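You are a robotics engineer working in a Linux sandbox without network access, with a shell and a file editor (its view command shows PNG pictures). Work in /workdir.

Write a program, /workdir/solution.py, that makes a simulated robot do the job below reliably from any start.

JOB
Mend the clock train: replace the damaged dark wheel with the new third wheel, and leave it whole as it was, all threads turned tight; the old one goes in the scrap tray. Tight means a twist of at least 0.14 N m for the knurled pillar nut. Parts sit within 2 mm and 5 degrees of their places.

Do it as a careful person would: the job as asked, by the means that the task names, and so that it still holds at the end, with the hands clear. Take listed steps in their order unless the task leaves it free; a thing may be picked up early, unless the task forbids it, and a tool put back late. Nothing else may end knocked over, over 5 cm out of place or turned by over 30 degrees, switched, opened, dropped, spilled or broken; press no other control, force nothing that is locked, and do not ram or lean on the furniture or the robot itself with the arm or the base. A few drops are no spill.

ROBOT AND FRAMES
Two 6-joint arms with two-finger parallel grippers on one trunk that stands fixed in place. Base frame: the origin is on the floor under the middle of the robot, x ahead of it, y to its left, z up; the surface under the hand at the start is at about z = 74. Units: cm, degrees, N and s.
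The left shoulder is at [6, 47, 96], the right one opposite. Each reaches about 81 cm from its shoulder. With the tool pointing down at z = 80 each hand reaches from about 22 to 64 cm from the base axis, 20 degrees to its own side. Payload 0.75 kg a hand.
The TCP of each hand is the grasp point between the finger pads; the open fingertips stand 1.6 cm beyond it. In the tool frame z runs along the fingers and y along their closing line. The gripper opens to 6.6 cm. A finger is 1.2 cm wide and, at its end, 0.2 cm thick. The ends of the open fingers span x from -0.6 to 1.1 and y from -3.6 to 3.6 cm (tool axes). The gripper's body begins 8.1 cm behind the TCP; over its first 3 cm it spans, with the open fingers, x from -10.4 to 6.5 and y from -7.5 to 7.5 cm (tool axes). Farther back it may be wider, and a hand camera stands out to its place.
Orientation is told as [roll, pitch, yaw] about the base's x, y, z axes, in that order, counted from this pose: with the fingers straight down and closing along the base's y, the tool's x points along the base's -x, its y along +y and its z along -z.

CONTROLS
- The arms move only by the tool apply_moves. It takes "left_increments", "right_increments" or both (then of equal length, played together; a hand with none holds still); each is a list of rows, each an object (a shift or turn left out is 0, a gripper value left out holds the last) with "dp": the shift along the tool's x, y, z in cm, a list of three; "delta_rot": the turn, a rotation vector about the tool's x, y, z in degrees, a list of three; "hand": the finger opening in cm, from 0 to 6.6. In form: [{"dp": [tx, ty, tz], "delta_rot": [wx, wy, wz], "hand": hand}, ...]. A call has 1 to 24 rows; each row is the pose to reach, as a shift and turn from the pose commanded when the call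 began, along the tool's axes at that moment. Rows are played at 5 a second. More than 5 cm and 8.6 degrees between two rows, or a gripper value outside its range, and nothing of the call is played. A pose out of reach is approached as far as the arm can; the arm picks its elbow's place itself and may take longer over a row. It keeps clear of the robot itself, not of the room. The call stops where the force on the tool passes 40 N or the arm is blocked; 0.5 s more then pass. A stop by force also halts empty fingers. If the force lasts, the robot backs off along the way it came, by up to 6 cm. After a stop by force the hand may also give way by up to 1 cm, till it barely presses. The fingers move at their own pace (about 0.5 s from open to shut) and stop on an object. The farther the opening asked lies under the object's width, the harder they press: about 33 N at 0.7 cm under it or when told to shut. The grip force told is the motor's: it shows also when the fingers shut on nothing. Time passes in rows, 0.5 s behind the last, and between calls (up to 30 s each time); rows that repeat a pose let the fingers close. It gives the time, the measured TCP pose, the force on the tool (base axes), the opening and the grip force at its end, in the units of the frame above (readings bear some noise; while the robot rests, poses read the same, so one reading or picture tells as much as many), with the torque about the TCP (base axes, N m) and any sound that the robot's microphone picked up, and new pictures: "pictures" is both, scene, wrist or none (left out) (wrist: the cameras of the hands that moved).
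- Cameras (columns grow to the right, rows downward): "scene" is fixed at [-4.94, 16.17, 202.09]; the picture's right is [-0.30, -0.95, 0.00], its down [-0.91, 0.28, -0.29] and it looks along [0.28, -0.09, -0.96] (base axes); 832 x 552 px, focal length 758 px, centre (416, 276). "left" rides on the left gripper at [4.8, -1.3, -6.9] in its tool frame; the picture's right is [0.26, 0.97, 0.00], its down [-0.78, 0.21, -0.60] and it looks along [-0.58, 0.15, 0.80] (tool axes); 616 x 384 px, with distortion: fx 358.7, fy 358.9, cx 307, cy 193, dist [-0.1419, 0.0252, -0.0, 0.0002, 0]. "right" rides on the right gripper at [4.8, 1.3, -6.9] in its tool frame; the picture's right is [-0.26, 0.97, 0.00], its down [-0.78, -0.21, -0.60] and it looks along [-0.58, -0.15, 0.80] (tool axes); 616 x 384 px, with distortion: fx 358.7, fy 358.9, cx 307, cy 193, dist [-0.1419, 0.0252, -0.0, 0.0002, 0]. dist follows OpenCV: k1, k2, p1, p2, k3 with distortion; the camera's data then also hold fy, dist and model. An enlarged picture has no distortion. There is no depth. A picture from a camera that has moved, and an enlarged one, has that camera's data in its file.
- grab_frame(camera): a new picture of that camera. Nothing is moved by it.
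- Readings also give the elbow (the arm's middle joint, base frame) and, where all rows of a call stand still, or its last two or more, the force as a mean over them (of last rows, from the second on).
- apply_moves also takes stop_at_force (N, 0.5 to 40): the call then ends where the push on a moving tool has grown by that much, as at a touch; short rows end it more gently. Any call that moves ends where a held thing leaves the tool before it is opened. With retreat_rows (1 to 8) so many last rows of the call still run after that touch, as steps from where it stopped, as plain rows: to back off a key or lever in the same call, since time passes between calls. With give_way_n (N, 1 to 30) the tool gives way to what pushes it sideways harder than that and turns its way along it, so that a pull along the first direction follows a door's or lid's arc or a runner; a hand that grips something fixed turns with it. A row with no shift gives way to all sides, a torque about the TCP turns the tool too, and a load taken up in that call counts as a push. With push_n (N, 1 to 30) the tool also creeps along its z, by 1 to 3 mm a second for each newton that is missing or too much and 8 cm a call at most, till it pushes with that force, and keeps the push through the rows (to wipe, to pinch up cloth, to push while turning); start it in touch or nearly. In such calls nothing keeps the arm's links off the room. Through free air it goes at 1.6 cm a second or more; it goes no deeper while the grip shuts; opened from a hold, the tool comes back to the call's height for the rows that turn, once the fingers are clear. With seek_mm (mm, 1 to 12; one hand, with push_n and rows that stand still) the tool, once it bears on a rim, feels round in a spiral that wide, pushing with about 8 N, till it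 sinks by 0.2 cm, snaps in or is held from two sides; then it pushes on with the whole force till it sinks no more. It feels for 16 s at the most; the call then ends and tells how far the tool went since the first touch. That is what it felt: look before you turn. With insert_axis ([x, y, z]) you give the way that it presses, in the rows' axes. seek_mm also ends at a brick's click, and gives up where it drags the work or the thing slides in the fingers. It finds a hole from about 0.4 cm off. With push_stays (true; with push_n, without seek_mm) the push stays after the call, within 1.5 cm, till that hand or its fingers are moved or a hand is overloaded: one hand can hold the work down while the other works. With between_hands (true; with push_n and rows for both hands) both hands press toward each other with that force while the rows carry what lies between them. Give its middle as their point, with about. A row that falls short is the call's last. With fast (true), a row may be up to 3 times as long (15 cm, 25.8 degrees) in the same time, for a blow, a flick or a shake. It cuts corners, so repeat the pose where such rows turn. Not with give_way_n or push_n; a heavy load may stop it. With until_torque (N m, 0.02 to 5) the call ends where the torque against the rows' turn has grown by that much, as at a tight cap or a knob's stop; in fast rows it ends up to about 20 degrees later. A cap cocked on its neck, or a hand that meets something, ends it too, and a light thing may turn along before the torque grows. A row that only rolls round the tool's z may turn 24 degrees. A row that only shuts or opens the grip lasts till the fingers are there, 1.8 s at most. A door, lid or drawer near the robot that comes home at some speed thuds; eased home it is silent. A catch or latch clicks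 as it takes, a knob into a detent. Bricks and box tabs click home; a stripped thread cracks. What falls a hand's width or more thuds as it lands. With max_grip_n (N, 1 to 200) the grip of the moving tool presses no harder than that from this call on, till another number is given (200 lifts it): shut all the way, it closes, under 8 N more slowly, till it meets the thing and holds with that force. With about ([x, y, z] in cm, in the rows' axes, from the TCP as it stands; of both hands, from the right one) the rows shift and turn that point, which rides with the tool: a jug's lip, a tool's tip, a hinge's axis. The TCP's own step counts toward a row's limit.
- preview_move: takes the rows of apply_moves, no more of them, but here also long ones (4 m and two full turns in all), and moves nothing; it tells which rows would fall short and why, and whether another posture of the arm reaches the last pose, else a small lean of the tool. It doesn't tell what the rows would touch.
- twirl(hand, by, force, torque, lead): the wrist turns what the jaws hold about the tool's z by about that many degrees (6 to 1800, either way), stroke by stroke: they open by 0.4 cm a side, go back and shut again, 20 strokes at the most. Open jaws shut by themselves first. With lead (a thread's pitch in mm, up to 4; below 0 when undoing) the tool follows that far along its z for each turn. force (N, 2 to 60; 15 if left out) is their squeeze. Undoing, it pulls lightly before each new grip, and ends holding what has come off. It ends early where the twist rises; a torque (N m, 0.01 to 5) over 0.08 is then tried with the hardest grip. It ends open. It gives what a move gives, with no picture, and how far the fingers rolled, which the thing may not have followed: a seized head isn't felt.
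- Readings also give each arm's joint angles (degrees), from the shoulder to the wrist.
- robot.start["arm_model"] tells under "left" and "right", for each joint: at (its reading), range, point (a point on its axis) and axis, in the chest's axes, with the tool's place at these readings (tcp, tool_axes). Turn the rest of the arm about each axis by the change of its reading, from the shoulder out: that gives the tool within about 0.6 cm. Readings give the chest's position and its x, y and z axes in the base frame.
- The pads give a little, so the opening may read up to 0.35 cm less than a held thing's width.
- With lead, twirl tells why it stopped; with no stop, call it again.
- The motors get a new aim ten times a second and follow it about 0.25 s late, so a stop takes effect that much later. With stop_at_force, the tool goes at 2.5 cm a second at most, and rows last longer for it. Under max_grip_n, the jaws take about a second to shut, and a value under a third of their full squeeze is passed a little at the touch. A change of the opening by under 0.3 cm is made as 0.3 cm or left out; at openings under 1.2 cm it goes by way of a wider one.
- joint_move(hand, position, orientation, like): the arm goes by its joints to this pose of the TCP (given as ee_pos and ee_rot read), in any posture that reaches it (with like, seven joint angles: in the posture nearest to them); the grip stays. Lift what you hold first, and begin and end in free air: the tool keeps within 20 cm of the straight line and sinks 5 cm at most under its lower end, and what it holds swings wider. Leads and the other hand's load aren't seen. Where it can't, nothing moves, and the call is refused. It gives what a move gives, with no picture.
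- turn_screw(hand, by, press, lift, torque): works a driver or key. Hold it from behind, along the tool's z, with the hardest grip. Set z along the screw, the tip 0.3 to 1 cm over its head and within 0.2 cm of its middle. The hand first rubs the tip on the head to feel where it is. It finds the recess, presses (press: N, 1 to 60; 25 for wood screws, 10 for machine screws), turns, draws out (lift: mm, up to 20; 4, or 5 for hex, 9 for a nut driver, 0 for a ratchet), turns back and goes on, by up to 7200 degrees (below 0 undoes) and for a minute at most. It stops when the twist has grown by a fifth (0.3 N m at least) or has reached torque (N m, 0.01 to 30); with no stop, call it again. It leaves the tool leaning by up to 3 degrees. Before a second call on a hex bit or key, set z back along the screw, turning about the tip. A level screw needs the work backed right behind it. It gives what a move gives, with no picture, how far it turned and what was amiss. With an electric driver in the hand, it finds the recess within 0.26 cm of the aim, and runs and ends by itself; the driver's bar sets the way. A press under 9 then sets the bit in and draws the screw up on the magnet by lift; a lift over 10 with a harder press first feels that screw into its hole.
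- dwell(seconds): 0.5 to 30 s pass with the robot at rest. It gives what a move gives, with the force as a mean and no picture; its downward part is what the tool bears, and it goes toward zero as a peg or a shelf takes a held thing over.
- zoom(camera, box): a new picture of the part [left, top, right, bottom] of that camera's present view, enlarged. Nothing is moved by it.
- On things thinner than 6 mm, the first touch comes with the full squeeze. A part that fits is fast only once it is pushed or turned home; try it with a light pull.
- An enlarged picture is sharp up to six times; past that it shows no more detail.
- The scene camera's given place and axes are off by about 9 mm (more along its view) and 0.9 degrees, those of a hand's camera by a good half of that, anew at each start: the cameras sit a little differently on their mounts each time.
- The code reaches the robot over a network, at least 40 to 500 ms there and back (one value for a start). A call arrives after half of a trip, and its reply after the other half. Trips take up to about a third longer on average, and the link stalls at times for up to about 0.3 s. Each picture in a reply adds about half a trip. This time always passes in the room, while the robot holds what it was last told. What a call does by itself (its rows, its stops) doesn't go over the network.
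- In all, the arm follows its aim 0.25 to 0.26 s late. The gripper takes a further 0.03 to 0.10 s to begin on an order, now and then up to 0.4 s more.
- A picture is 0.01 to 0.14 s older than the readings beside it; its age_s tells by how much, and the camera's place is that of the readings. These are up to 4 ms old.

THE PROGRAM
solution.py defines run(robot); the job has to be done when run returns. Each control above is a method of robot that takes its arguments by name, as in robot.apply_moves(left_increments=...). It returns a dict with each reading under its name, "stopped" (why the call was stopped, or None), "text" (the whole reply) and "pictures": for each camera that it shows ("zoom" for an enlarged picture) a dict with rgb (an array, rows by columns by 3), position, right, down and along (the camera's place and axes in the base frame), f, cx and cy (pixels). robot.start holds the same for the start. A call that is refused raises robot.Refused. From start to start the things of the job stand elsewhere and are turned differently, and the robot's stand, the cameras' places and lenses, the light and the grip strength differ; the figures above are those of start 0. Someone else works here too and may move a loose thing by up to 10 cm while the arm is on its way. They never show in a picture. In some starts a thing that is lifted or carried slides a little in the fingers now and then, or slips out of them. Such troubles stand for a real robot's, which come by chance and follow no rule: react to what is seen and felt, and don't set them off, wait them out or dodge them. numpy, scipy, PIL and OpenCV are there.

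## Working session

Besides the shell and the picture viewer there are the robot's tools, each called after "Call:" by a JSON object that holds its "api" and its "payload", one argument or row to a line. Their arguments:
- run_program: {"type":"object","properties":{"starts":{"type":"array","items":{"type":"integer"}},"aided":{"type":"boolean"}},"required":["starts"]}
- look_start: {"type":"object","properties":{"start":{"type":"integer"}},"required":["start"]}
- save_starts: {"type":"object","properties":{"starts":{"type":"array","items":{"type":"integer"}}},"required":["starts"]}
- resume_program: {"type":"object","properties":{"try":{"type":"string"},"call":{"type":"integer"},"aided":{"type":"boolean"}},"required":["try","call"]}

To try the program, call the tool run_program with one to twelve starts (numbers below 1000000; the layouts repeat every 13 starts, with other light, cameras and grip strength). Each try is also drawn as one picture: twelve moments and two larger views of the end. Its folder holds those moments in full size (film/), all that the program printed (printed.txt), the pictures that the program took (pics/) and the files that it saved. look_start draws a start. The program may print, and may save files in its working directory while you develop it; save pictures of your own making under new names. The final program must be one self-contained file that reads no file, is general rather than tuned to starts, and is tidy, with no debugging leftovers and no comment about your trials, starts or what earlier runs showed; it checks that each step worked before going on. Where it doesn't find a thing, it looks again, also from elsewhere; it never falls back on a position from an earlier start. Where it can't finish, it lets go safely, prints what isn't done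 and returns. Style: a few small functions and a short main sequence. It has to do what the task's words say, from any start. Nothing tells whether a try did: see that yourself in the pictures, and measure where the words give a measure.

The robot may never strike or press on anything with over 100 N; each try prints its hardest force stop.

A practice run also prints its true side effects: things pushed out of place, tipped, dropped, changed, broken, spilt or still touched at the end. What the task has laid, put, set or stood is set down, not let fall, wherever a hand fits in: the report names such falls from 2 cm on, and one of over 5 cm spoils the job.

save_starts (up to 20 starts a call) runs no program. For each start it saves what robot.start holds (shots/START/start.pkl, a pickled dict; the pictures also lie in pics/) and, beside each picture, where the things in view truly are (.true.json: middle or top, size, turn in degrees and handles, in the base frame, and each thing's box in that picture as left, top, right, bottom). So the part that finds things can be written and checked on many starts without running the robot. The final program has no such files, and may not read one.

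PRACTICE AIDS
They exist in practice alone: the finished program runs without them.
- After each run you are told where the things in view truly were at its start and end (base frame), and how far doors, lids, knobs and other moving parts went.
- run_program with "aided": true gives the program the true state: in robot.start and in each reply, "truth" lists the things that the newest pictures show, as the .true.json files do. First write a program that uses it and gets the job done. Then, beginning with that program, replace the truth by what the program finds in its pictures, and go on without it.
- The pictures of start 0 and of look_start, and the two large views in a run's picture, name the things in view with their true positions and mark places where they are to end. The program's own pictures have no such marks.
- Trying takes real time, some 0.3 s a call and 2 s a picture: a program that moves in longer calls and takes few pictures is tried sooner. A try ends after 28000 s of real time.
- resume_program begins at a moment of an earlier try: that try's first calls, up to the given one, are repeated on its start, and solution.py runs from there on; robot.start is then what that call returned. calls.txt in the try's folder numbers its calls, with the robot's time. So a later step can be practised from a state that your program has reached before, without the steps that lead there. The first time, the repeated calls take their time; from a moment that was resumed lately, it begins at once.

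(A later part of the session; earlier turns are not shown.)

```bash
cd /workdir; ls; wc -l src/*.py; ls dev; ls tries 2>/dev/null | tail -30
```

```text
dev
pics
runs
shots
solution.py
src
src_old
start0
   108 src/10_geom.py
   312 src/20_vision.py
   118 src/30_shapes.py
   346 src/40_hand.py
   316 src/50_bench.py
   204 src/60_workshop.py
   155 src/70_plan.py
   408 src/80_steps.py
    83 src/90_main.py
  2050 total
an1.py
an2.py
ba1.pkl
ba1.py
base0.py
btest.py
build.py
cams5.pkl
count.txt
drop.py
env.py
f13.sh
fake.py
fing1.py
fing2.py
fing3.py
gset.py
kin0.py
kin1.py
lag.py
mock.py
mont.py
mov1.py
ntest.py
pecks.py
plays.py
plot.py
rect.py
rolls.py
slips.py
sub.py
sum.py
t1.py
t10.py
t11.py
t12.py
t13.py
t14.py
t15.py
t16.py
t2.py
t3.py
t4.py
t5.py
t6.py
t7.py
t8.py
t9.py
t_common.py
wset.py
wtest.py
wtest2.py
```

```bash
cd /workdir; cat src/50_bench.py
```

```text
# ---------------------------------------------------------------- the things and the table

class Thing:
    """Something on the table: it has a shape, the rests in which it may lie, and a pose once it is found."""
    rests, pose, half_height, wobble, feet, least_edges = (np.eye(4),), None, 0, (1, 1, 8), np.zeros((1, 3)), 50
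    astray = lodged = False

    def guesses(self, place):
        """For each rest, the ways in which it may lie at a place."""
        return [[spun(azimuth, (*place[:2], TABLE)) @ rest for azimuth in self.azimuths] for rest in self.rests]

    def middle(self, pose):
        return carry(pose, UP * self.half_height)

    def borne_out(self, view, pose):
        """The pose in which it lies by its marks, when its outline fits a view in the given one; or None."""
        return pose

    @property
    def bulk(self):
        """The room that it takes up."""
        return as_seen(self.shape, self.pose, self.pose[:3, 3] + UP * 50).moved(self.pose)


class Movement(Thing):
    name, azimuths = 'movement', range(0, 180, 8)

    def __init__(self):
        self.fitted = {*ARBORS, 'bridge', *PILLARS}

    def shape(self, eye, up):
        return movement_shape(self.fitted)


class Tray(Thing):
    name, azimuths, floor = 'scrap tray', range(0, 180, 15), .4

    def shape(self, eye, up):
        return Shape([('red', slab(5.5, 6.5, .4, 0, 2.4))])

    def holds(self, place):
        return np.all(np.abs(carry(inverse(self.pose), place)[:2]) < (5, 6))

    @property
    def bulk(self):
        walls = [slab(.3, 6.5, .1, 0, 2.4) + (side * 5.2, 0, 0) for side in (-1, 1)]
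        walls += [slab(5.5, .3, .1, 0, 2.4) + (0, side * 6.2, 0) for side in (-1, 1)]
        return Shape([('red', solid) for solid in walls + [slab(5.5, 6.5, .4, 0, self.floor)]]).moved(self.pose)


class Part(Thing):
    """A part of the movement, with the ways to hold it. A grasp is the tool's pose in the part's frame.

    Held at one of its leans, the part can be fitted; the other holds only serve to move it. It meets its hole
    or stud at the height entry over its seat, and is clear of all at the height lift. The fingers dig so much
    deeper than the grasp, if nothing is in their way.
    """
    spins = seat_spins = range(0, 360, 15)
    other_holds, twist, sidestep, dig, step_back, roll = (), 1.5, 0, 0, 5, 0

    def __init__(self, name, key, movement, place):
        self.name, self.key = name, key
        self.pose = self.seat = movement.pose @ frame(position=place)
        self.fitted = True

    @property
    def seated(self):
        """Its pose while it is fitted."""
        return self.seat

    def grasp(self, spin, lean, height=None):
        point = self.pad_point(lean)
        corner = (FINGERTIP + (.5, 0, 0) - point)[[0, 2]] @ heading(90 - abs(lean))[:2]
        return tool_pose(UP * (height or self.lowest_hold + corner), spin, lean, point)

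    def pad_point(self, lean):
        return FINGERTIP

    def tipping(self, grasp):
        """How it is turned from its usual rest as it is set down with a grasp."""
        return np.eye(4)

    def blindness(self, poses):
        """How badly the camera would make the part out over its seat, from each of the tool poses."""
        return 0

    def seen_in(self, hand, view, pose):
        """Its pose, which is about the given one, as the camera of the hand that holds it shows it; or None."""
        view = view.without(fingers_shape(hand.gap).moved(hand.pose))
        return between_pads(view, self.shape, pose, hand.pose, (0, -10, 10))


class Nut(Part):
    """undone counts its turns from tight; after so many TURNS it only rests on its stud."""
    PITCH, TURNS, undone = .1, 6, 0
    shape = staticmethod(nut_shape)
    width, opening, lowest_hold, half_height, least_edges = 2.16, 3.3, .27, .7, 16
    entry, lift, leans, azimuths = STUD_TOP - NUT_SEAT, 3., (0, 15, 23, 30, 37), range(0, 180, 15)
    footprint, feet = circle(1.7, 0), np.vstack([circle(.65, 0), cylinder(1.08, .3, 1.4)])
    rests = np.eye(4), frame(turn([0, 180, 0]), UP * 1.4), frame(turn([0, 90, 0]), (-.7, 0, 1.08))
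    other_holds = [(way * lean, .8) for lean in (57, 72, 90, 142, 180) for way in (-1, 1)]

    def guesses(self, place):
        upright, upside_down, on_side = super().guesses(place)
        return [upright[:1], upside_down[:1], on_side] if self.astray else [upright[:1]]

    def borne_out(self, view, pose):
        """On its side it has to stand out all round. Where the end toward the camera is plain, it has no collar."""
        if abs(pose[2, 2]) > .5:
            return pose
        middle = carry(pose, UP * .85)
        toward, away = sorted((pose, swung(pose, middle, UP * 180)), key=lambda each: each[:3, 2] @ (view.pose[:3, 3] - middle))
        face, collar = circle(.88, .3)[[4, 5, 6, 18, 19, 20]], circle(.6, .1)[[9, 10, 11, 13, 14, 15]]
        plain = view.colour(carry(toward, collar))[0] < 1.35 * view.colour(carry(toward, face))[0]
        return None if view.share(middle + circle(2, 0), 'steel') > .25 else away if plain else toward

    @property
    def seated(self):
        return shifted(self.seat, UP * self.PITCH * np.clip(self.undone, 0, self.TURNS))

    def pad_point(self, lean):
        """Leaning pads reach past the stud, so that the knurl lies on them with all its height."""
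        return FINGERTIP + ((lean / 100, 0, 0) if abs(lean) < 45 else (0, 0, -.5 if abs(lean) < 120 else -.1))

    def tipping(self, grasp):
        """Taken from its side or from below, it is set on its rim, and tips into the nearest rest by itself."""
        lean = angle(grasp[:3, 2], -UP)
        tipped = swung(np.eye(4), UP * self.half_height, (0, (lean - 36) * (lean > 45), 0))
        return shifted(tipped, -UP * carry(tipped, self.feet)[:, 2].min())

    def seen_in(self, hand, view, pose):
        """Only its top shows well, which tells the line of sight but neither the distance nor a tilt."""
        if angle(pose[:3, 2], -hand.pose[:3, 2]) > 45:
            return None
        colour = ' '.join(f'{value:.0f}' for value in view.colour(carry(pose, circle(.68, 1.4))))
        middle = carry(pose, UP * 1.4)
        top = Shape([(colour, circle(1, 1.4)), ('no ' + colour, circle(.32, 1.4))]).moved(pose)
        slide, score = best_slide(view, top, view.project(top.points), 25, 1)
        eye = view.pose[:3, 3]
        seen = eye + unit(view.ray(view.project(middle) + slide)) * np.linalg.norm(middle - eye)
        return shifted(pose, seen - middle) if score > .2 else None


class Bridge(Part):
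    width, opening, lowest_hold, half_height = 2., 3.4, .05, .2
    entry, lift, leans, azimuths = STUD_TOP - BRIDGE_SEAT, 4.5, (0, 12, 24), range(0, 360, 6)
    spins, seat_spins, twist, dig = (0, 180), (0,), .5, .4
    footprint = np.vstack([lattice((-9.7, -1, 0), (9.7, 1, 0)), lattice((-1, -1.8, 0), (1, 1.8, 0))])

    def shape(self, eye, up):
        return bridge_shape() + Shape([('no bright', circle(.17, .4, x)) for x in ARBORS.values()])

    def borne_out(self, view, pose):
        """Its long edges fit anywhere along it, so the hole of each jewel in view has to be dark."""
        return pose if max(view.share(carry(pose, circle(.06, .4, x)), 'bright') for x in ARBORS.values()) < .5 else None

    def seen_in(self, hand, view, pose):
        """Its edges are lost against the brass behind it, but its jewels always show between the fingers."""
        return between_pads(view, jewels_shape, pose, hand.pose, (0, -4, 4, -8, 8, -13, 13, -18, 18))


class Wheel(Part):
    width, opening, half_height, wobble, sidestep, step_back, least_edges = .6, 1.6, 3.3, (10, 10, 10), .2, 0, 62
    entry, lift, leans, azimuths, roll = PLATE_TOP - WHEEL_SEAT, 8., (27, 34, 20), range(0, 360, 10), 12
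    other_holds = [(lean, None) for lean in (-27, -45, -60, 45, 60)] + [(way * lean, 1.5) for lean in (88, 105, 120) for way in (-1, 1)]
    footprint = np.vstack([lattice((-3, -.8, 0), (3, .8, 0)), lattice((-1, -2.5, 0), (1.8, 2.5, 0))])

    def __init__(self, name, key, movement, material='bright'):
        super().__init__(name, key, movement, (ARBORS[key], 0, WHEEL_SEAT))
        radius, low, high = DISCS[key]
        self.material, self.lowest_hold = material, high + .5
        self.feet = np.vstack([circle(.15, 0), cylinder(radius, low, high), UP * 6.6])
        self.rests = [self.lying(tilt, height) for tilt, height in (
            (np.degrees(np.arctan2(low, radius - .15)), .13), (np.degrees(np.arctan2(6.6 - high, -radius)), None),
            (30, .1), (45, .1))]

    @staticmethod
    def lying(tilt, height):
        """The wheel tipped over by so much, with its middle over the origin; on its top pivot without a height."""
        axis = turn([0, tilt, 0])[:, 2]
        return frame(turn([0, tilt, 0]), (-3.3 * axis[0], 0, -6.6 * axis[2] if height is None else height))

    def shape(self, eye, up):
        return wheel_shape(self.key, self.material, eye)

    def pad_point(self, lean):
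        """The more the arbor crosses the pads, the farther back it has to lie."""
        return FINGERTIP - UP * max(56 - abs(90 - abs(lean)), 0) / 100

    def tipping(self, grasp):
        """Held from beyond its lower end, it is set on its rim, and tips into its rest by itself."""
        radius, low, _ = DISCS[self.key]
        return swung(np.eye(4), np.array([radius, 0, low]), (0, 20 * (grasp[2, 2] > .1), 0))

    def blindness(self, poses):
        """Seen along the train, it has brass behind it."""
        return 1.5 * (poses[:, :3, 1] @ self.seat[:3, 1]) ** 4

    def standing_pose(self, view):
        """How it leans in its hole, by the bright top of its arbor, whose near side shows too; upright if unseen."""
        foot, tilts = carry(self.seat, UP * self.entry), lattice((-13, -13, 0), (13, 13, 0), .7)
        tops = foot + 5.4 * turn(tilts)[..., 2] + .15 * unit((view.pose[:3, 3] - foot) * [1, 1, 0])
        gleam = view.gleam(tops[:, None] + circle(.2, 0)).mean(1)
        return swung(self.seat, foot, tilts[gleam.argmax()] * (gleam.max() > .45))

    def lodged_pose(self, views, room):
        """How it lies among some points in the room, by the gleam of its arbor in several views; or None.

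        Random lines through the brightest points are scored, and the best are varied by less and less.
        """
        heights, random = np.arange(-.6, 7.3, .4), np.random.default_rng(0)
        steel = (np.abs(heights - self.half_height) < 3.4) & (np.abs(heights - DISCS[self.key][2]) > .3)
        points = room[np.argsort(-sum(view.gleam(room) for view in views))[:1000]].repeat(80, 0)
        axes = unit(random.normal(size=points.shape))
        ends = points - axes * random.uniform(0, 6.6, (len(axes), 1))
        for spread in (.4, .3, .2, .15, .1, .05, 0):
            lines = ends[:, None] + axes[:, None] * heights[:, None]
            scores = np.mean([view.gleam(lines) @ (2 * steel - 1) * (1 - (axes @ unit(points[0] - view.pose[:3, 3])) ** 2)
                              for view in views], 0) * (axes[:, 2] < .94) / steel.sum()
            best = np.argsort(-scores)[:300].repeat(30)
            ends, tops = (lines[best, k] + spread * random.normal(size=(len(best), 3)) for k in (0, -1))
            axes = unit(tops - ends)
            ends = ends - axes * heights[0]
        return frame(Rotation.align_vectors(axes[:1], [UP])[0].as_matrix(), ends[0]) if scores.max() > .3 else None


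class Bench:
    """The table as the scene camera shows it, in square cells: the mat, and how high leaflets and blocks may stand."""
    CELL, CORNER, SIZE, BLOCK = .25, np.array([0, -70]), (380, 560), 2.

    def __init__(self, view, movement):
        self.places = np.dstack(np.mgrid[:self.SIZE[0], :self.SIZE[1]]) * self.CELL + self.CORNER
        pixels = view.project(np.dstack([self.places, np.full(self.SIZE, TABLE)]))
        colours, seen = sample(view.rgb, pixels), sample(view.valid, pixels)
        mat, paper, wood = (likeness(colours, name) * seen > .5 for name in ('mat', 'paper', 'wood'))
        offsets, away = self.places - movement[:2, 3], movement[:2, 1] * np.sign(movement[:2, 1] @ movement[:2, 3])
        self.mat = self.closed(mat, 3)
        leaflets = self.slopes(self.closed(paper & (offsets @ away > 6), 5), offsets)
        blocks = self.blocks(wood, (np.linalg.norm(offsets, axis=2) < 36) & (leaflets == 0))
        self.heights = np.maximum(leaflets, self.BLOCK * blocks)
        self.tops = self.BLOCK * self.closed(blocks, 7, cv2.MORPH_ERODE)

    @staticmethod
    def closed(mask, size, kind=cv2.MORPH_CLOSE):
        return cv2.morphologyEx(mask.astype(np.uint8), kind, np.ones((size, size), np.uint8))

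    def blocks(self, wood, near):
        """The broad patches of wood on the mat."""
        inside = np.zeros(self.SIZE, np.uint8)
        paint(inside, np.argwhere(self.closed(self.mat * near, 9, cv2.MORPH_OPEN))[:, ::-1], 0, 1)
        return cv2.morphologyEx(inside * wood, cv2.MORPH_OPEN, cv2.getStructuringElement(cv2.MORPH_ELLIPSE, (17, 17)))

    def slopes(self, paper, offsets):
        """Each large sheet of paper is taken for a leaflet that rises steeply from its edge nearest the movement."""
        heights = np.zeros(self.SIZE)
        for contour in cv2.findContours(paper, cv2.RETR_EXTERNAL, cv2.CHAIN_APPROX_SIMPLE)[0]:
            if cv2.contourArea(contour) * self.CELL ** 2 > 150:
                inside = self.closed(cv2.fillPoly(np.zeros_like(paper), [contour], 1), 41) > 0
                nearest = offsets[inside][np.linalg.norm(offsets[inside], axis=1).argmin()]
                heights[inside] = np.clip(2.9 * (offsets[inside] - nearest) @ unit(nearest), 1, 28)
        return heights

    def cells(self, points):
        return np.clip((points[..., :2] - self.CORNER) / self.CELL + .5, 0, np.array(self.SIZE) - 1).astype(int)

    def read(self, layer, points):
        cells = self.cells(points)
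        return layer[cells[..., 0], cells[..., 1]]

    def widened(self, layer, by):
        return cv2.dilate(layer, np.ones((2 * round(by / self.CELL) + 1,) * 2, np.uint8))


class Relief:
    """The bench with the known shapes on it, as the gripper has to keep clear of it, with so much to spare.

    room is how far the free mat reaches round each cell. The fingers keep over the known heights, and the
    gripper's body over the rough ones, which allow for clutter wherever there is no mat.
    """
    CLUTTER = 3.

    def __init__(self, bench, shapes, spare):
        self.bench, self.spare, tops = bench, spare, np.zeros(bench.SIZE, np.float32)
        solids = [corners for shape in shapes for _, corners in shape.solids]
        for corners in sorted(solids, key=lambda corners: corners[:, 2].max()):
            paint(tops, bench.cells(corners)[:, ::-1], 0, corners[:, 2].max() - TABLE)
        self.room = cv2.distanceTransform(bench.mat * (tops == 0), cv2.DIST_L2, 5) * bench.CELL
        tops = np.maximum(tops, bench.heights)
        tops[bench.places[..., 0] < TRUNK_FRONT - 2.5] = TRUNK_TOP - TABLE
        self.known = bench.widened(tops, .25 + spare)
        self.rough = bench.widened(np.maximum(tops, self.CLUTTER * (bench.mat == 0)), 1 + spare)

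    def height_over(self, layer, points):
        return np.min(points[..., 2] - self.bench.read(layer, points), -1) - TABLE

    def clears(self, poses, gap, margin=-.1):
        """Whether the gripper keeps over what is under it, at a pose or at each of several."""
        fingers = self.height_over(self.known, carry(poses, finger_points(round(gap, 1))))
        return np.minimum(fingers, self.height_over(self.rough, carry(poses, GRIPPER_BODY)) - .9 - self.spare) > margin

    def allows(self, hand, pose, gap, margin=-.1, bend=17):
        """Whether a hand can take a pose with its elbow and wrist bent, and clear of the things and the robot."""
        joints = hand.joints_for(pose) if self.clears(pose, gap, margin) else None
        return joints is not None and joints[2] > bend + 4 * self.spare and joints[4] > 12 and hand.clear_of_trunk(joints, gap)

    def workable(self, hand, pose, part, rise):
        """Whether a hand can come down on a part from so high."""
        return self.allows(hand, pose, part.opening) and self.allows(hand, shifted(pose, UP * rise), part.opening, bend=14)

    def passable(self, hand, start, end):
        """Whether the way between two sets of joint angles leads through free air."""
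        points = np.vstack([hand.lowest_points(), GRIPPER_BODY])
        return all(self.height_over(self.rough, carry(hand.pose_at(joints), points)) > 1.2
                   and hand.clear_of_trunk(joints, hand.gap) for joints in np.linspace(start, end, 25)[1:-1])
```

```bash
cd /workdir; cat src/60_workshop.py src/90_main.py
```

```text
# ---------------------------------------------------------------- finding things and moving about

class Workshop:
    """Both hands, the things on the table, and the ways to look and to move. One hand works at a time."""
    SEARCH_PLACES = [(x, y) for x in (32, 54) for y in (-24, 0, 24)]

    def __init__(self, robot):
        self.robot, self.busy, self.parts = robot, None, []
        self.camera_fix, self.gains = np.eye(4), np.ones(3)
        self.hands = [Hand(robot, side) for side in ('right', 'left')]
        self.movement, self.tray = Movement(), Tray()

    def survey(self):
        """Finds the movement, the tray and the free mat, and lets each hand learn where it truly is."""
        for hand in self.hands:
            hand.jump(hand.home)
        view = self.overview()
        self.gains = view.balance()
        self.bench = Bench(view, spun(90, (*np.mean(self.SEARCH_PLACES, 0), TABLE)))
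        seen = self.search(self.movement)
        self.movement.pose = spun(bearing(seen[:3, 0]), (*seen[:2, 3], TABLE))
        self.camera_fix = self.movement.pose @ inverse(seen)
        self.tray.pose = self.search(self.tray)
        view = self.overview()
        self.bench, self.first_picture = Bench(view.without(*self.others()), self.movement.pose), view.rgb
        self.hands = [hand for hand in self.hands[::-1] if self.calibrate(hand)]
        if not self.hands:
            raise Failed('no hand camera shows the movement')

    def viewpoints(self, hand, target):
        """The poses from which a hand's camera sees a point from afar."""
        point = hand.mount[:3, 3] + 28 * hand.mount[:3, :3] @ unit([0, -.1, 1])
        poses = [tool_pose(target, bearing(target - hand.chain.shoulder) + yaw, lean, point)
                 for lean in (-8, 4, 16) for yaw in (-15, 15, -40, 40)]
        relief = self.relief()
        return [pose for pose in poses if relief.allows(hand, pose, FULL_GAP, 5, 25)]

    def calibrate(self, hand):
        """Looks at the movement, if need be from several places; tells whether it was made out."""
        for pose in self.viewpoints(hand, carry(self.movement.pose, UP * 4))[:4]:
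            self.travel(hand, pose)
            view = hand.picture()
            hand.gains = hand.gains * view.balance()
            if hand.find_mount(view) and hand.sight(view, self.movement.bulk):
                self.check_direction(view)
                return True
        return False

    def check_direction(self, view):
        """Turns the movement's frame round if the bridge's jewels lie the other way."""
        rings = np.vstack([circle(.3, NUT_SEAT, x) for x in ARBORS.values()])
        self.movement.pose = max((self.movement.pose @ spun(half) for half in (0, 180)),
                                 key=lambda pose: view.share(carry(pose, rings), 'no brass'))

    def loose_parts(self):
        return [part for part in self.parts if not part.fitted and all(hand.part is not part for hand in self.hands)]

    def others(self, thing=None):
        """The shapes of all that stands on the table, but for one thing and what the hands hold."""
        self.movement.fitted = {part.key for part in self.parts if part.fitted} if self.parts else self.movement.fitted
        things = [self.movement, self.tray] + self.loose_parts()
        shapes = [each.bulk for each in things if each is not thing and each.pose is not None]
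        if thing in self.parts and thing.fitted:
            shapes[0] = movement_shape(self.movement.fitted - {thing.key}).moved(self.movement.pose)
        return shapes

    def relief(self, thing=None, spare=0):
        return Relief(self.bench, self.others(thing), spare)

    def scene_view(self, reply):
        view = View(next(iter(reply['pictures'].values())), self.gains)
        view.pose = self.camera_fix @ view.pose
        return view

    def overview(self):
        self.park()
        return self.scene_view(self.robot.grab_frame(camera='scene'))

    def close_up(self, overview, place, radius=14):
        self.park()
        size = np.array(overview.valid.shape[::-1])
        half = np.minimum(size / size[1] * radius * overview.f / np.linalg.norm(place - overview.pose[:3, 3]), size / 2)
        middle = np.clip(overview.project(place), half, size - half)
        return self.scene_view(self.robot.zoom(camera='scene', box=np.r_[middle - half, middle + half].astype(int).tolist()))

    def masked(self, view, thing):
        """A view less the things that could be taken for the given one."""
        solids = [solid for shape in self.others(thing) for solid in shape.solids if solid[0] not in ('wood', 'red')]
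        return view.without(Shape(solids)) if solids else view

    def spot(self, view, thing, place, reach):
        """The pose of a thing that a view shows within reach of a place, or None."""
        spread = [1, 1, 1.2, 1, 1, 6] if thing is self.movement else [.8, .8, .6, *thing.wobble]
        view = self.masked(view, thing)
        fit = locate(view, thing.shape, thing.guesses(place), reach, spread)
        pose = thing.borne_out(view, fit.pose) if fit.support > .5 and fit.count > thing.least_edges else None
        if pose is None or thing is self.movement:
            return pose
        return self.grounded(thing, pose, thing.middle(pose) - view.pose[:3, 3])

    def grounded(self, thing, pose, way):
        """The pose slid along a line till the thing rests on the table, in the tray or, if it fell, on a block."""
        place = thing.middle(pose)
        in_tray = thing is not self.tray and self.tray.holds(place)
        ground = TABLE + (self.tray.floor if in_tray else thing.astray * self.bench.read(self.bench.tops, place))
        return shifted(pose, way * (ground - carry(pose, thing.feet)[:, 2].min()) / way[2])

    def outlooks(self, thing):
        """The scene camera's view, then the hands' from place to place; each with its places and a closer look.

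        What has gone astray is only sought where the scene has changed.
        """
        overview = self.overview()
        if thing.astray:
            change = np.abs(cv2.blur(np.log((overview.rgb + 20) / (self.first_picture + 20)), (3, 3))).max(2)
            overview.valid *= cv2.dilate(np.uint8(change > .25), np.ones((19, 19), np.uint8))
        yield overview, self.SEARCH_PLACES, lambda place: self.close_up(overview, place)
        for place in self.SEARCH_PLACES:
            options = [(hand, pose) for hand in self.hands for pose in self.viewpoints(hand, np.r_[place, TABLE])[:1]]
            if options:
                hand, pose = min(options, key=lambda option: abs(option[0].chain.shoulder[1] - place[1]))
                self.travel(hand, pose, FULL_GAP)
                view = hand.unhidden(hand.picture())
                yield view, [place], lambda _: view

    def search(self, thing):
        """Looks for a thing all over the table, and gives its pose."""
        for view, places, closer in self.outlooks(thing):
            guesses, tried = [pose for place in places for poses in thing.guesses(place) for pose in poses], []
            for pose in candidates(self.masked(view, thing), thing.shape, guesses, 13):
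                place = thing.middle(pose)
                if len(tried) < len(places) + 1 and all(np.linalg.norm(place - other) > 3 for other in tried):
                    tried.append(place)
                    found = self.spot(closer(place), thing, place, 3)
                    if found is not None:
                        return found
        raise Failed(f'the {thing.name} is nowhere to be seen')

    def search_movement(self, wheel):
        """Looks from several sides for a wheel that has fallen among the others; gives its pose, or None."""
        views = [self.close_up(self.overview(), wheel.middle(wheel.seat))]
        for hand in self.hands:
            for pose in self.viewpoints(hand, wheel.middle(wheel.seat))[2:4]:
                self.travel(hand, pose, FULL_GAP)
                views.append(hand.unhidden(self.look(hand)))
        return wheel.lodged_pose(views, carry(self.movement.pose, lattice((-13, -7.5, 1), (13, 7.5, 9), .3)))

    def review(self, things):
        """Finds things anew, in case they were moved. One that does not show keeps its last place."""
        view = self.overview()
        for thing in things:
            place = thing.middle(thing.pose)
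            seen = self.spot(self.close_up(view, place), thing, place, 4)
            with contextlib.suppress(Failed):
                thing.pose = self.search(thing) if seen is None else seen

    def look(self, hand):
        """A picture of a hand's camera; the hand's place is corrected by what it shows of the movement."""
        view = hand.picture()
        hand.sight(view, self.others()[0])
        return view

    def raised(self, hand, pose, height):
        """The pose lifted till fingers and load are at a height, and drawn in as far as the arm's length demands."""
        pose = shifted(pose, UP * max(0, height - carry(pose, hand.lowest_points()).min(0)[2]))
        for _ in range(12):
            joints = hand.joints_for(pose)
            if joints is not None and joints[2] > 14:
                break
            pose = shifted(pose, .6 * unit((hand.chain.shoulder - pose[:3, 3]) * [1, 1, 0]))
        return pose

    def lift(self, hand, by):
        hand.line(self.raised(hand, shifted(hand.pose, UP * by), TABLE), speed=1.5)

    def travel(self, hand, goal, gap=None):
        """Takes a hand to a pose: up, over whatever lies between, and down. To a near one it may go straight."""
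        if self.busy is not hand:
            self.park()
        self.busy, relief = hand, self.relief()
        for height in [TABLE] * int(np.linalg.norm((goal - hand.pose)[:3, 3]) < 4) + [86, 91, 97, 103]:
            first, second = (self.raised(hand, pose, height) for pose in (hand.pose, goal))
            up, top = hand.straight(hand.pose, first, hand.joints), hand.joints_for(second)
            down = None if top is None else hand.straight(second, goal, top)
            if up and down and relief.passable(hand, up[-1], top):
                return hand.follow(up + [top] + down, gap=gap)
        raise Failed(f'the {hand.side} hand finds no free way')

    def come_over(self, hand, part, goal, gap=None):
        """Takes a hand over a part's place. Leaning over a stud, its camera sees little, so it first looks from farther back."""
        back = shifted(goal, goal[:3, 2] * [-18, -18, 0] + UP)
        on_stud = isinstance(part, Nut) and (part.fitted or hand.part is part)
        if on_stud and angle(goal[:3, 2], -UP) > 10 and self.relief().allows(hand, back, hand.gap):
            self.travel(hand, back, gap)
            self.look(hand)
        self.travel(hand, goal, gap)

    def park(self):
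        """Takes the hand that is at work out of the way."""
        if self.busy:
            self.travel(self.busy, self.busy.home)
            self.busy = None


# ---------------------------------------------------------------- the job

def list_parts(shop):
    """The nuts, the bridge, the escape wheel and the damaged wheel in the order in which they come out; the new wheel."""
    movement = shop.movement
    shop.parts = [Nut(f'{end} pillar nut', x, movement, (x, 0, NUT_SEAT)) for end, x in zip(('first', 'second'), PILLARS)]
    shop.parts += [Bridge('train bridge', 'bridge', movement, (0, 0, BRIDGE_SEAT)), Wheel('escape wheel', 'escape', movement),
                   Wheel('damaged wheel', 'third', movement, 'dark'), Wheel('new wheel', 'third', movement)]
    new = shop.parts[-1]
    shop.parts.append(Wheel('centre wheel', 'centre', movement))
    new.fitted, new.pose = False, None
    new.pose = shop.search(new)
    return shop.parts[:-1]


def take_out(shop, part):
    bring(shop, part, fitting_holds(shop, part))


def scrap(shop, part):
    """Lays a part in the tray and looks whether it is there."""
    for _ in range(3):
        bring(shop, part, [])
        shop.review([shop.tray, part])
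        if shop.tray.holds(part.middle(part.pose)):
            return
    raise Failed(f'the {part.name} does not stay in the tray')


def free_hand(shop):
    """Lets the hand that is at work lay down what it holds, or open and lift clear."""
    hand = shop.busy
    if hand and not hand.part and hand.gap < 3:
        hand.grip(max(hand.gap + 1, 2))
    if hand:
        hand.line(shop.raised(hand, hand.pose, 86), speed=1.5, free=False)
    if hand and hand.part:
        lay(shop, hand, all_holds(shop, hand.part))


def find_again(shop, part):
    """Looks for a part that has gone astray. If it lies nowhere, it may have fallen onto its seat."""
    part.fitted, part.lodged, part.astray = False, False, True
    try:
        part.pose = shop.search(part)
    except Failed:
        seen = shop.search_movement(part) if isinstance(part, Wheel) else None
        part.fitted, part.lodged, part.pose = (True, False, part.seated) if seen is None else (False, True, seen)


def persist(shop, step, part):
    """Does a step; where that fails, frees the hand, finds the part again and begins anew."""
    for _ in range(3):
        try:
            return step(shop, part)
        except Failed as trouble:
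            print(f'Trying again: {trouble}.')
            with contextlib.suppress(Lost):
                free_hand(shop)
            if isinstance(trouble, Lost) or part.astray or not part.fitted:
                find_again(shop, part)
    return step(shop, part)


def run(robot):
    shop, undone = Workshop(robot), ['find the parts and mend the train']
    try:
        shop.survey()
        first_nut, second_nut, bridge, escape, damaged, new = list_parts(shop)
        steps = [(take_out, part) for part in (first_nut, second_nut, bridge, escape)] + [(scrap, damaged)]
        steps += [(fit, part) for part in (new, escape, bridge, second_nut, first_nut)]
        undone = [f'{step.__name__.replace("_", " ")} the {part.name}' for step, part in steps]
        for step, part in steps:
            persist(shop, step, part)
            undone.pop(0)
        shop.park()
    except (Failed, robot.Refused) as trouble:
        print(f'Stopped: {trouble}. Not done: {", ".join(undone) or "park the hand"}.')
        with contextlib.suppress(Failed, robot.Refused):
            free_hand(shop)
            shop.park()
```

```bash
cd /workdir; cat src/70_plan.py
```

```text
# ---------------------------------------------------------------- planning
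# A hold is (its effort, hand, lean, height): one way to have a part in the fingers, whatever the spin.

HOVER, SPARES, STEADY_BEND = 4., (1.25, .5, 0), 40


def effort(hand, poses):
    """How awkward a tool pose, or each of several, is for an arm; infinite out of its reach."""
    slack = hand.chain.slack(poses)
    twist = wrap(bearing(poses[..., :3, 1].T) - 90 - bearing((poses[..., :3, 3] - hand.chain.shoulder).T))
    lean, roll = np.degrees([np.arccos(-poses[..., 2, 2].clip(-1, 1)), np.arcsin(np.abs(poses[..., 2, 1]).clip(0, 1))])
    return np.where(slack > .5, lean / 40 + (twist / 110) ** 2 + roll / 15 + np.maximum(0, 4 - slack) / 3, np.inf)


def sweep(relief, hand, nut, lean):
    """The first and the last spin of the widest stroke that a hand can give a nut; a stretched arm would be unsteady."""
    outward = bearing(carry(inverse(nut.seat), hand.chain.shoulder)) + 180
    runs = [[outward]]
    for spin in outward + np.arange(-160, 161, 5):
        if relief.allows(hand, nut.seat @ nut.grasp(spin, lean), nut.opening, bend=STEADY_BEND):
            runs[-1].append(spin)
        else:
            runs.append([spin + 5])
    widest = max(runs, key=len)
    return widest[min(1, len(widest) - 1)], widest[-1]


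def seat_poses(relief, hand, part, hold):
    """The tool poses that put a held part on its seat, each with its effort, the easiest first."""
    poses = np.array([part.seat @ spun(spin) @ inverse(hold) for spin in part.seat_spins])
    efforts = effort(hand, poses) + part.blindness(poses)
    for index in np.argsort(efforts):
        if efforts[index] < np.inf and relief.workable(hand, poses[index], part, part.lift):
            yield efforts[index], poses[index]


def fitting_holds(shop, part):
    """The holds in which a part can be taken from its seat or put on it."""
    holds, relief = [], shop.relief(part)
    for hand in shop.hands:
        for rank, lean in enumerate(part.leans):
            if isinstance(part, Nut):
                first, last = sweep(relief, hand, part, lean)
                midway = effort(hand, part.seat @ part.grasp((first + last) / 2, lean))
                efforts = [600 / (last - first) + lean / 25 + midway] if last - first > 35 else []
            else:
                efforts = [next(seat_poses(relief, hand, part, inverse(part.grasp(spin, lean))), [np.inf])[0] + rank / 2
                           for spin in part.spins[:2]]
            holds += [(min(efforts), hand, lean, None)] if min(efforts, default=np.inf) < np.inf else []
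    if not holds:
        raise Failed(f'the seat of the {part.name} is out of reach')
    return sorted(holds, key=lambda hold: hold[0])


def all_holds(shop, part):
    ways = [(lean, None) for lean in part.leans] + list(part.other_holds)
    return [(0, hand, *way) for hand in shop.hands for way in ways]


def grasps(relief, part, pose, holds, spins):
    """Each hold and grasp with which a part can be taken from a pose, the easiest first."""
    options = [(hold, part.grasp(spin, *hold[2:])) for hold in holds for spin in spins]
    efforts = [hold[0] + effort(hold[1], pose @ grasp) for hold, grasp in options]
    for index in np.argsort(efforts):
        hold, grasp = options[index]
        if efforts[index] < np.inf and relief.workable(hold[1], pose @ grasp, part, part.lift if part.fitted and pose is part.pose else HOVER):
            yield hold, grasp


def lying_poses(shop, relief, part, in_tray):
    """All poses in which a part could be laid in the tray, or on free mat; and the drawbacks of each.

    The nuts are to leave the mat beside the movement to the bridge, and no wheel is to roll against the trunk.
    """
    bench, poses, drawbacks = shop.bench, [], []
    free = np.insert(bench.places[::6, ::6][relief.room[::6, ::6] > 1], 2, TABLE, axis=1)
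    places = carry(shop.tray.pose, [UP * shop.tray.floor]) if in_tray else free
    detour = np.linalg.norm(places - part.seat[:3, 3], axis=1) / 20
    if isinstance(part, Wheel):
        detour += 2 * ramp(places[:, 0], TRUNK_FRONT + 11, TRUNK_FRONT + 5)
    if isinstance(part, Nut):
        detour += 1.5 * ramp(np.abs(carry(inverse(shop.movement.pose), places)[:, 0]), 16, 11)
    for azimuth in bearing(shop.movement.pose[:3, 0]) + np.arange(0, 360, 15):
        room = bench.read(relief.room, places[:, None] + carry(spun(azimuth), part.footprint)).min(1) + in_tray
        poses += [spun(azimuth, place) @ part.rests[0] for place in places[room > .6]]
        drawbacks += list((1 / room.clip(.6, 4) + detour)[room > .6])
    return np.reshape(poses, (-1, 4, 4)), np.array(drawbacks)


def resting_pose(shop, hand, part, grasp, holds, spare):
    """Where a hand best lays a part: on the mat, for one of the holds to take it again; without any, in the tray."""
    relief = shop.relief(part, spare)
    lying, drawbacks = lying_poses(shop, relief, part, not holds)
    takers = [(extra, other, lying @ part.grasp(half, *way)) for extra, other, *way in holds for half in (0, 180)]
    later = np.array([extra + effort(other, poses) for extra, other, poses in takers] or [0 * drawbacks])
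    poses = np.concatenate([lying @ part.tipping(grasp) @ spun(half - yaw_of(grasp)) for half in (0, 180)])
    poses[:, 2, 3] += np.clip(TABLE - carry(poses @ grasp, finger_points(part.opening)[:60])[..., 2].min(1), 0, 1.7)
    efforts = effort(hand, poses @ grasp) + np.tile(drawbacks + later.min(0), 2)
    order = np.argsort(efforts)[:np.isfinite(efforts).sum()]
    for batch in np.array_split(order, len(order) // 200 + 1):
        batch = batch[relief.clears(poses[batch] @ grasp, part.opening)]
        places = batch % max(len(lying), 1)
        clear = [relief.clears(taken[places], part.opening) & (cost[places] < later.min(0)[places] + 1.5)
                 for (_, _, taken), cost in zip(takers, later)]
        for index in batch[np.any(clear, 0)][:20] if holds else batch:
            rest = lying[index % len(lying)]
            rolled = [swung(rest, rest[:3, 3], UP * roll) for roll in {0, part.roll * spare, -part.roll * spare}]
            if relief.workable(hand, poses[index] @ grasp, part, HOVER) and (
                    not holds or all(any(grasps(relief, part, pose, holds, (0, 180))) for pose in rolled)):
                return poses[index]
    return None


def first_move(shop, part, holds, next_holds):
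    """A hand and grasp, of the holds, to take a part with, and a pose to lay it in for the next holds; or None."""
    for spare in SPARES:
        useless = []
        for hold, grasp in grasps(shop.relief(part, 0 if part.fitted else min(spare, .5)), part, part.pose, holds, part.spins):
            pose = None if hold in useless else resting_pose(shop, hold[1], part, grasp, next_holds, spare)
            if pose is not None:
                return hold[1], grasp, pose
            useless.append(hold)
    return None


def drag_move(shop, part):
    """A hand, its pose with the shut fingertips on a part, and the way to draw that into the open; or None."""
    relief, outline, top = shop.relief(part, -.25), carry(part.pose, part.footprint), part.bulk.points[:, 2].max()
    touches = [(hand, tool_pose(np.r_[part.middle(part.pose)[:2], top], yaw, lean, FINGERTIP))
               for hand in shop.hands for lean in (0, 15, 30, 45) for yaw in range(0, 360, 30)]
    touches = [touch for touch in sorted(touches, key=lambda touch: effort(*touch)) if relief.allows(*touch, 0, -.5)]
    ways = [length * heading(azimuth) for length in (3, 5, 8) for azimuth in range(0, 360, 20)]
    ways.sort(key=lambda way: np.linalg.norm(way) / 4 - shop.bench.read(relief.room, outline + way).clip(0, 2).min())
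    for way in ways:
        blocked = [np.sum(shop.bench.read(relief.known, outline + way * share) > 0) for share in np.linspace(0, 1, 6)]
        if blocked[-1] == 0 and max(np.diff(blocked)) <= 0 and any(
                grasps(shop.relief(part, .5), part, shifted(part.pose, way), all_holds(shop, part), part.spins)):
            for hand, pose in touches:
                if all(relief.allows(hand, shifted(pose, shift), 0) for shift in (way, UP * HOVER, way + UP * HOVER)):
                    return hand, pose, way
    return None


def last_move(shop, hand, holds):
    """The pose in which a hand is to lay its part, and the grasp; at a pinch it is laid askew, or for any hold."""
    part, grasp = hand.part, inverse(hand.hold)
    options = [(grasp, holds, spare) for spare in SPARES]
    options += [(grasp @ swung(np.eye(4), FINGERTIP, (0, tilt, 0)), holds, 0) for tilt in (5, -5, 10, -10)]
    for grasp, takers, spare in options + [(grasp, all_holds(shop, part), 0)]:
        pose = resting_pose(shop, hand, part, grasp, takers, spare)
        if pose is not None:
            return pose, grasp
    raise Failed(f'there is no place to lay the {part.name}')
```

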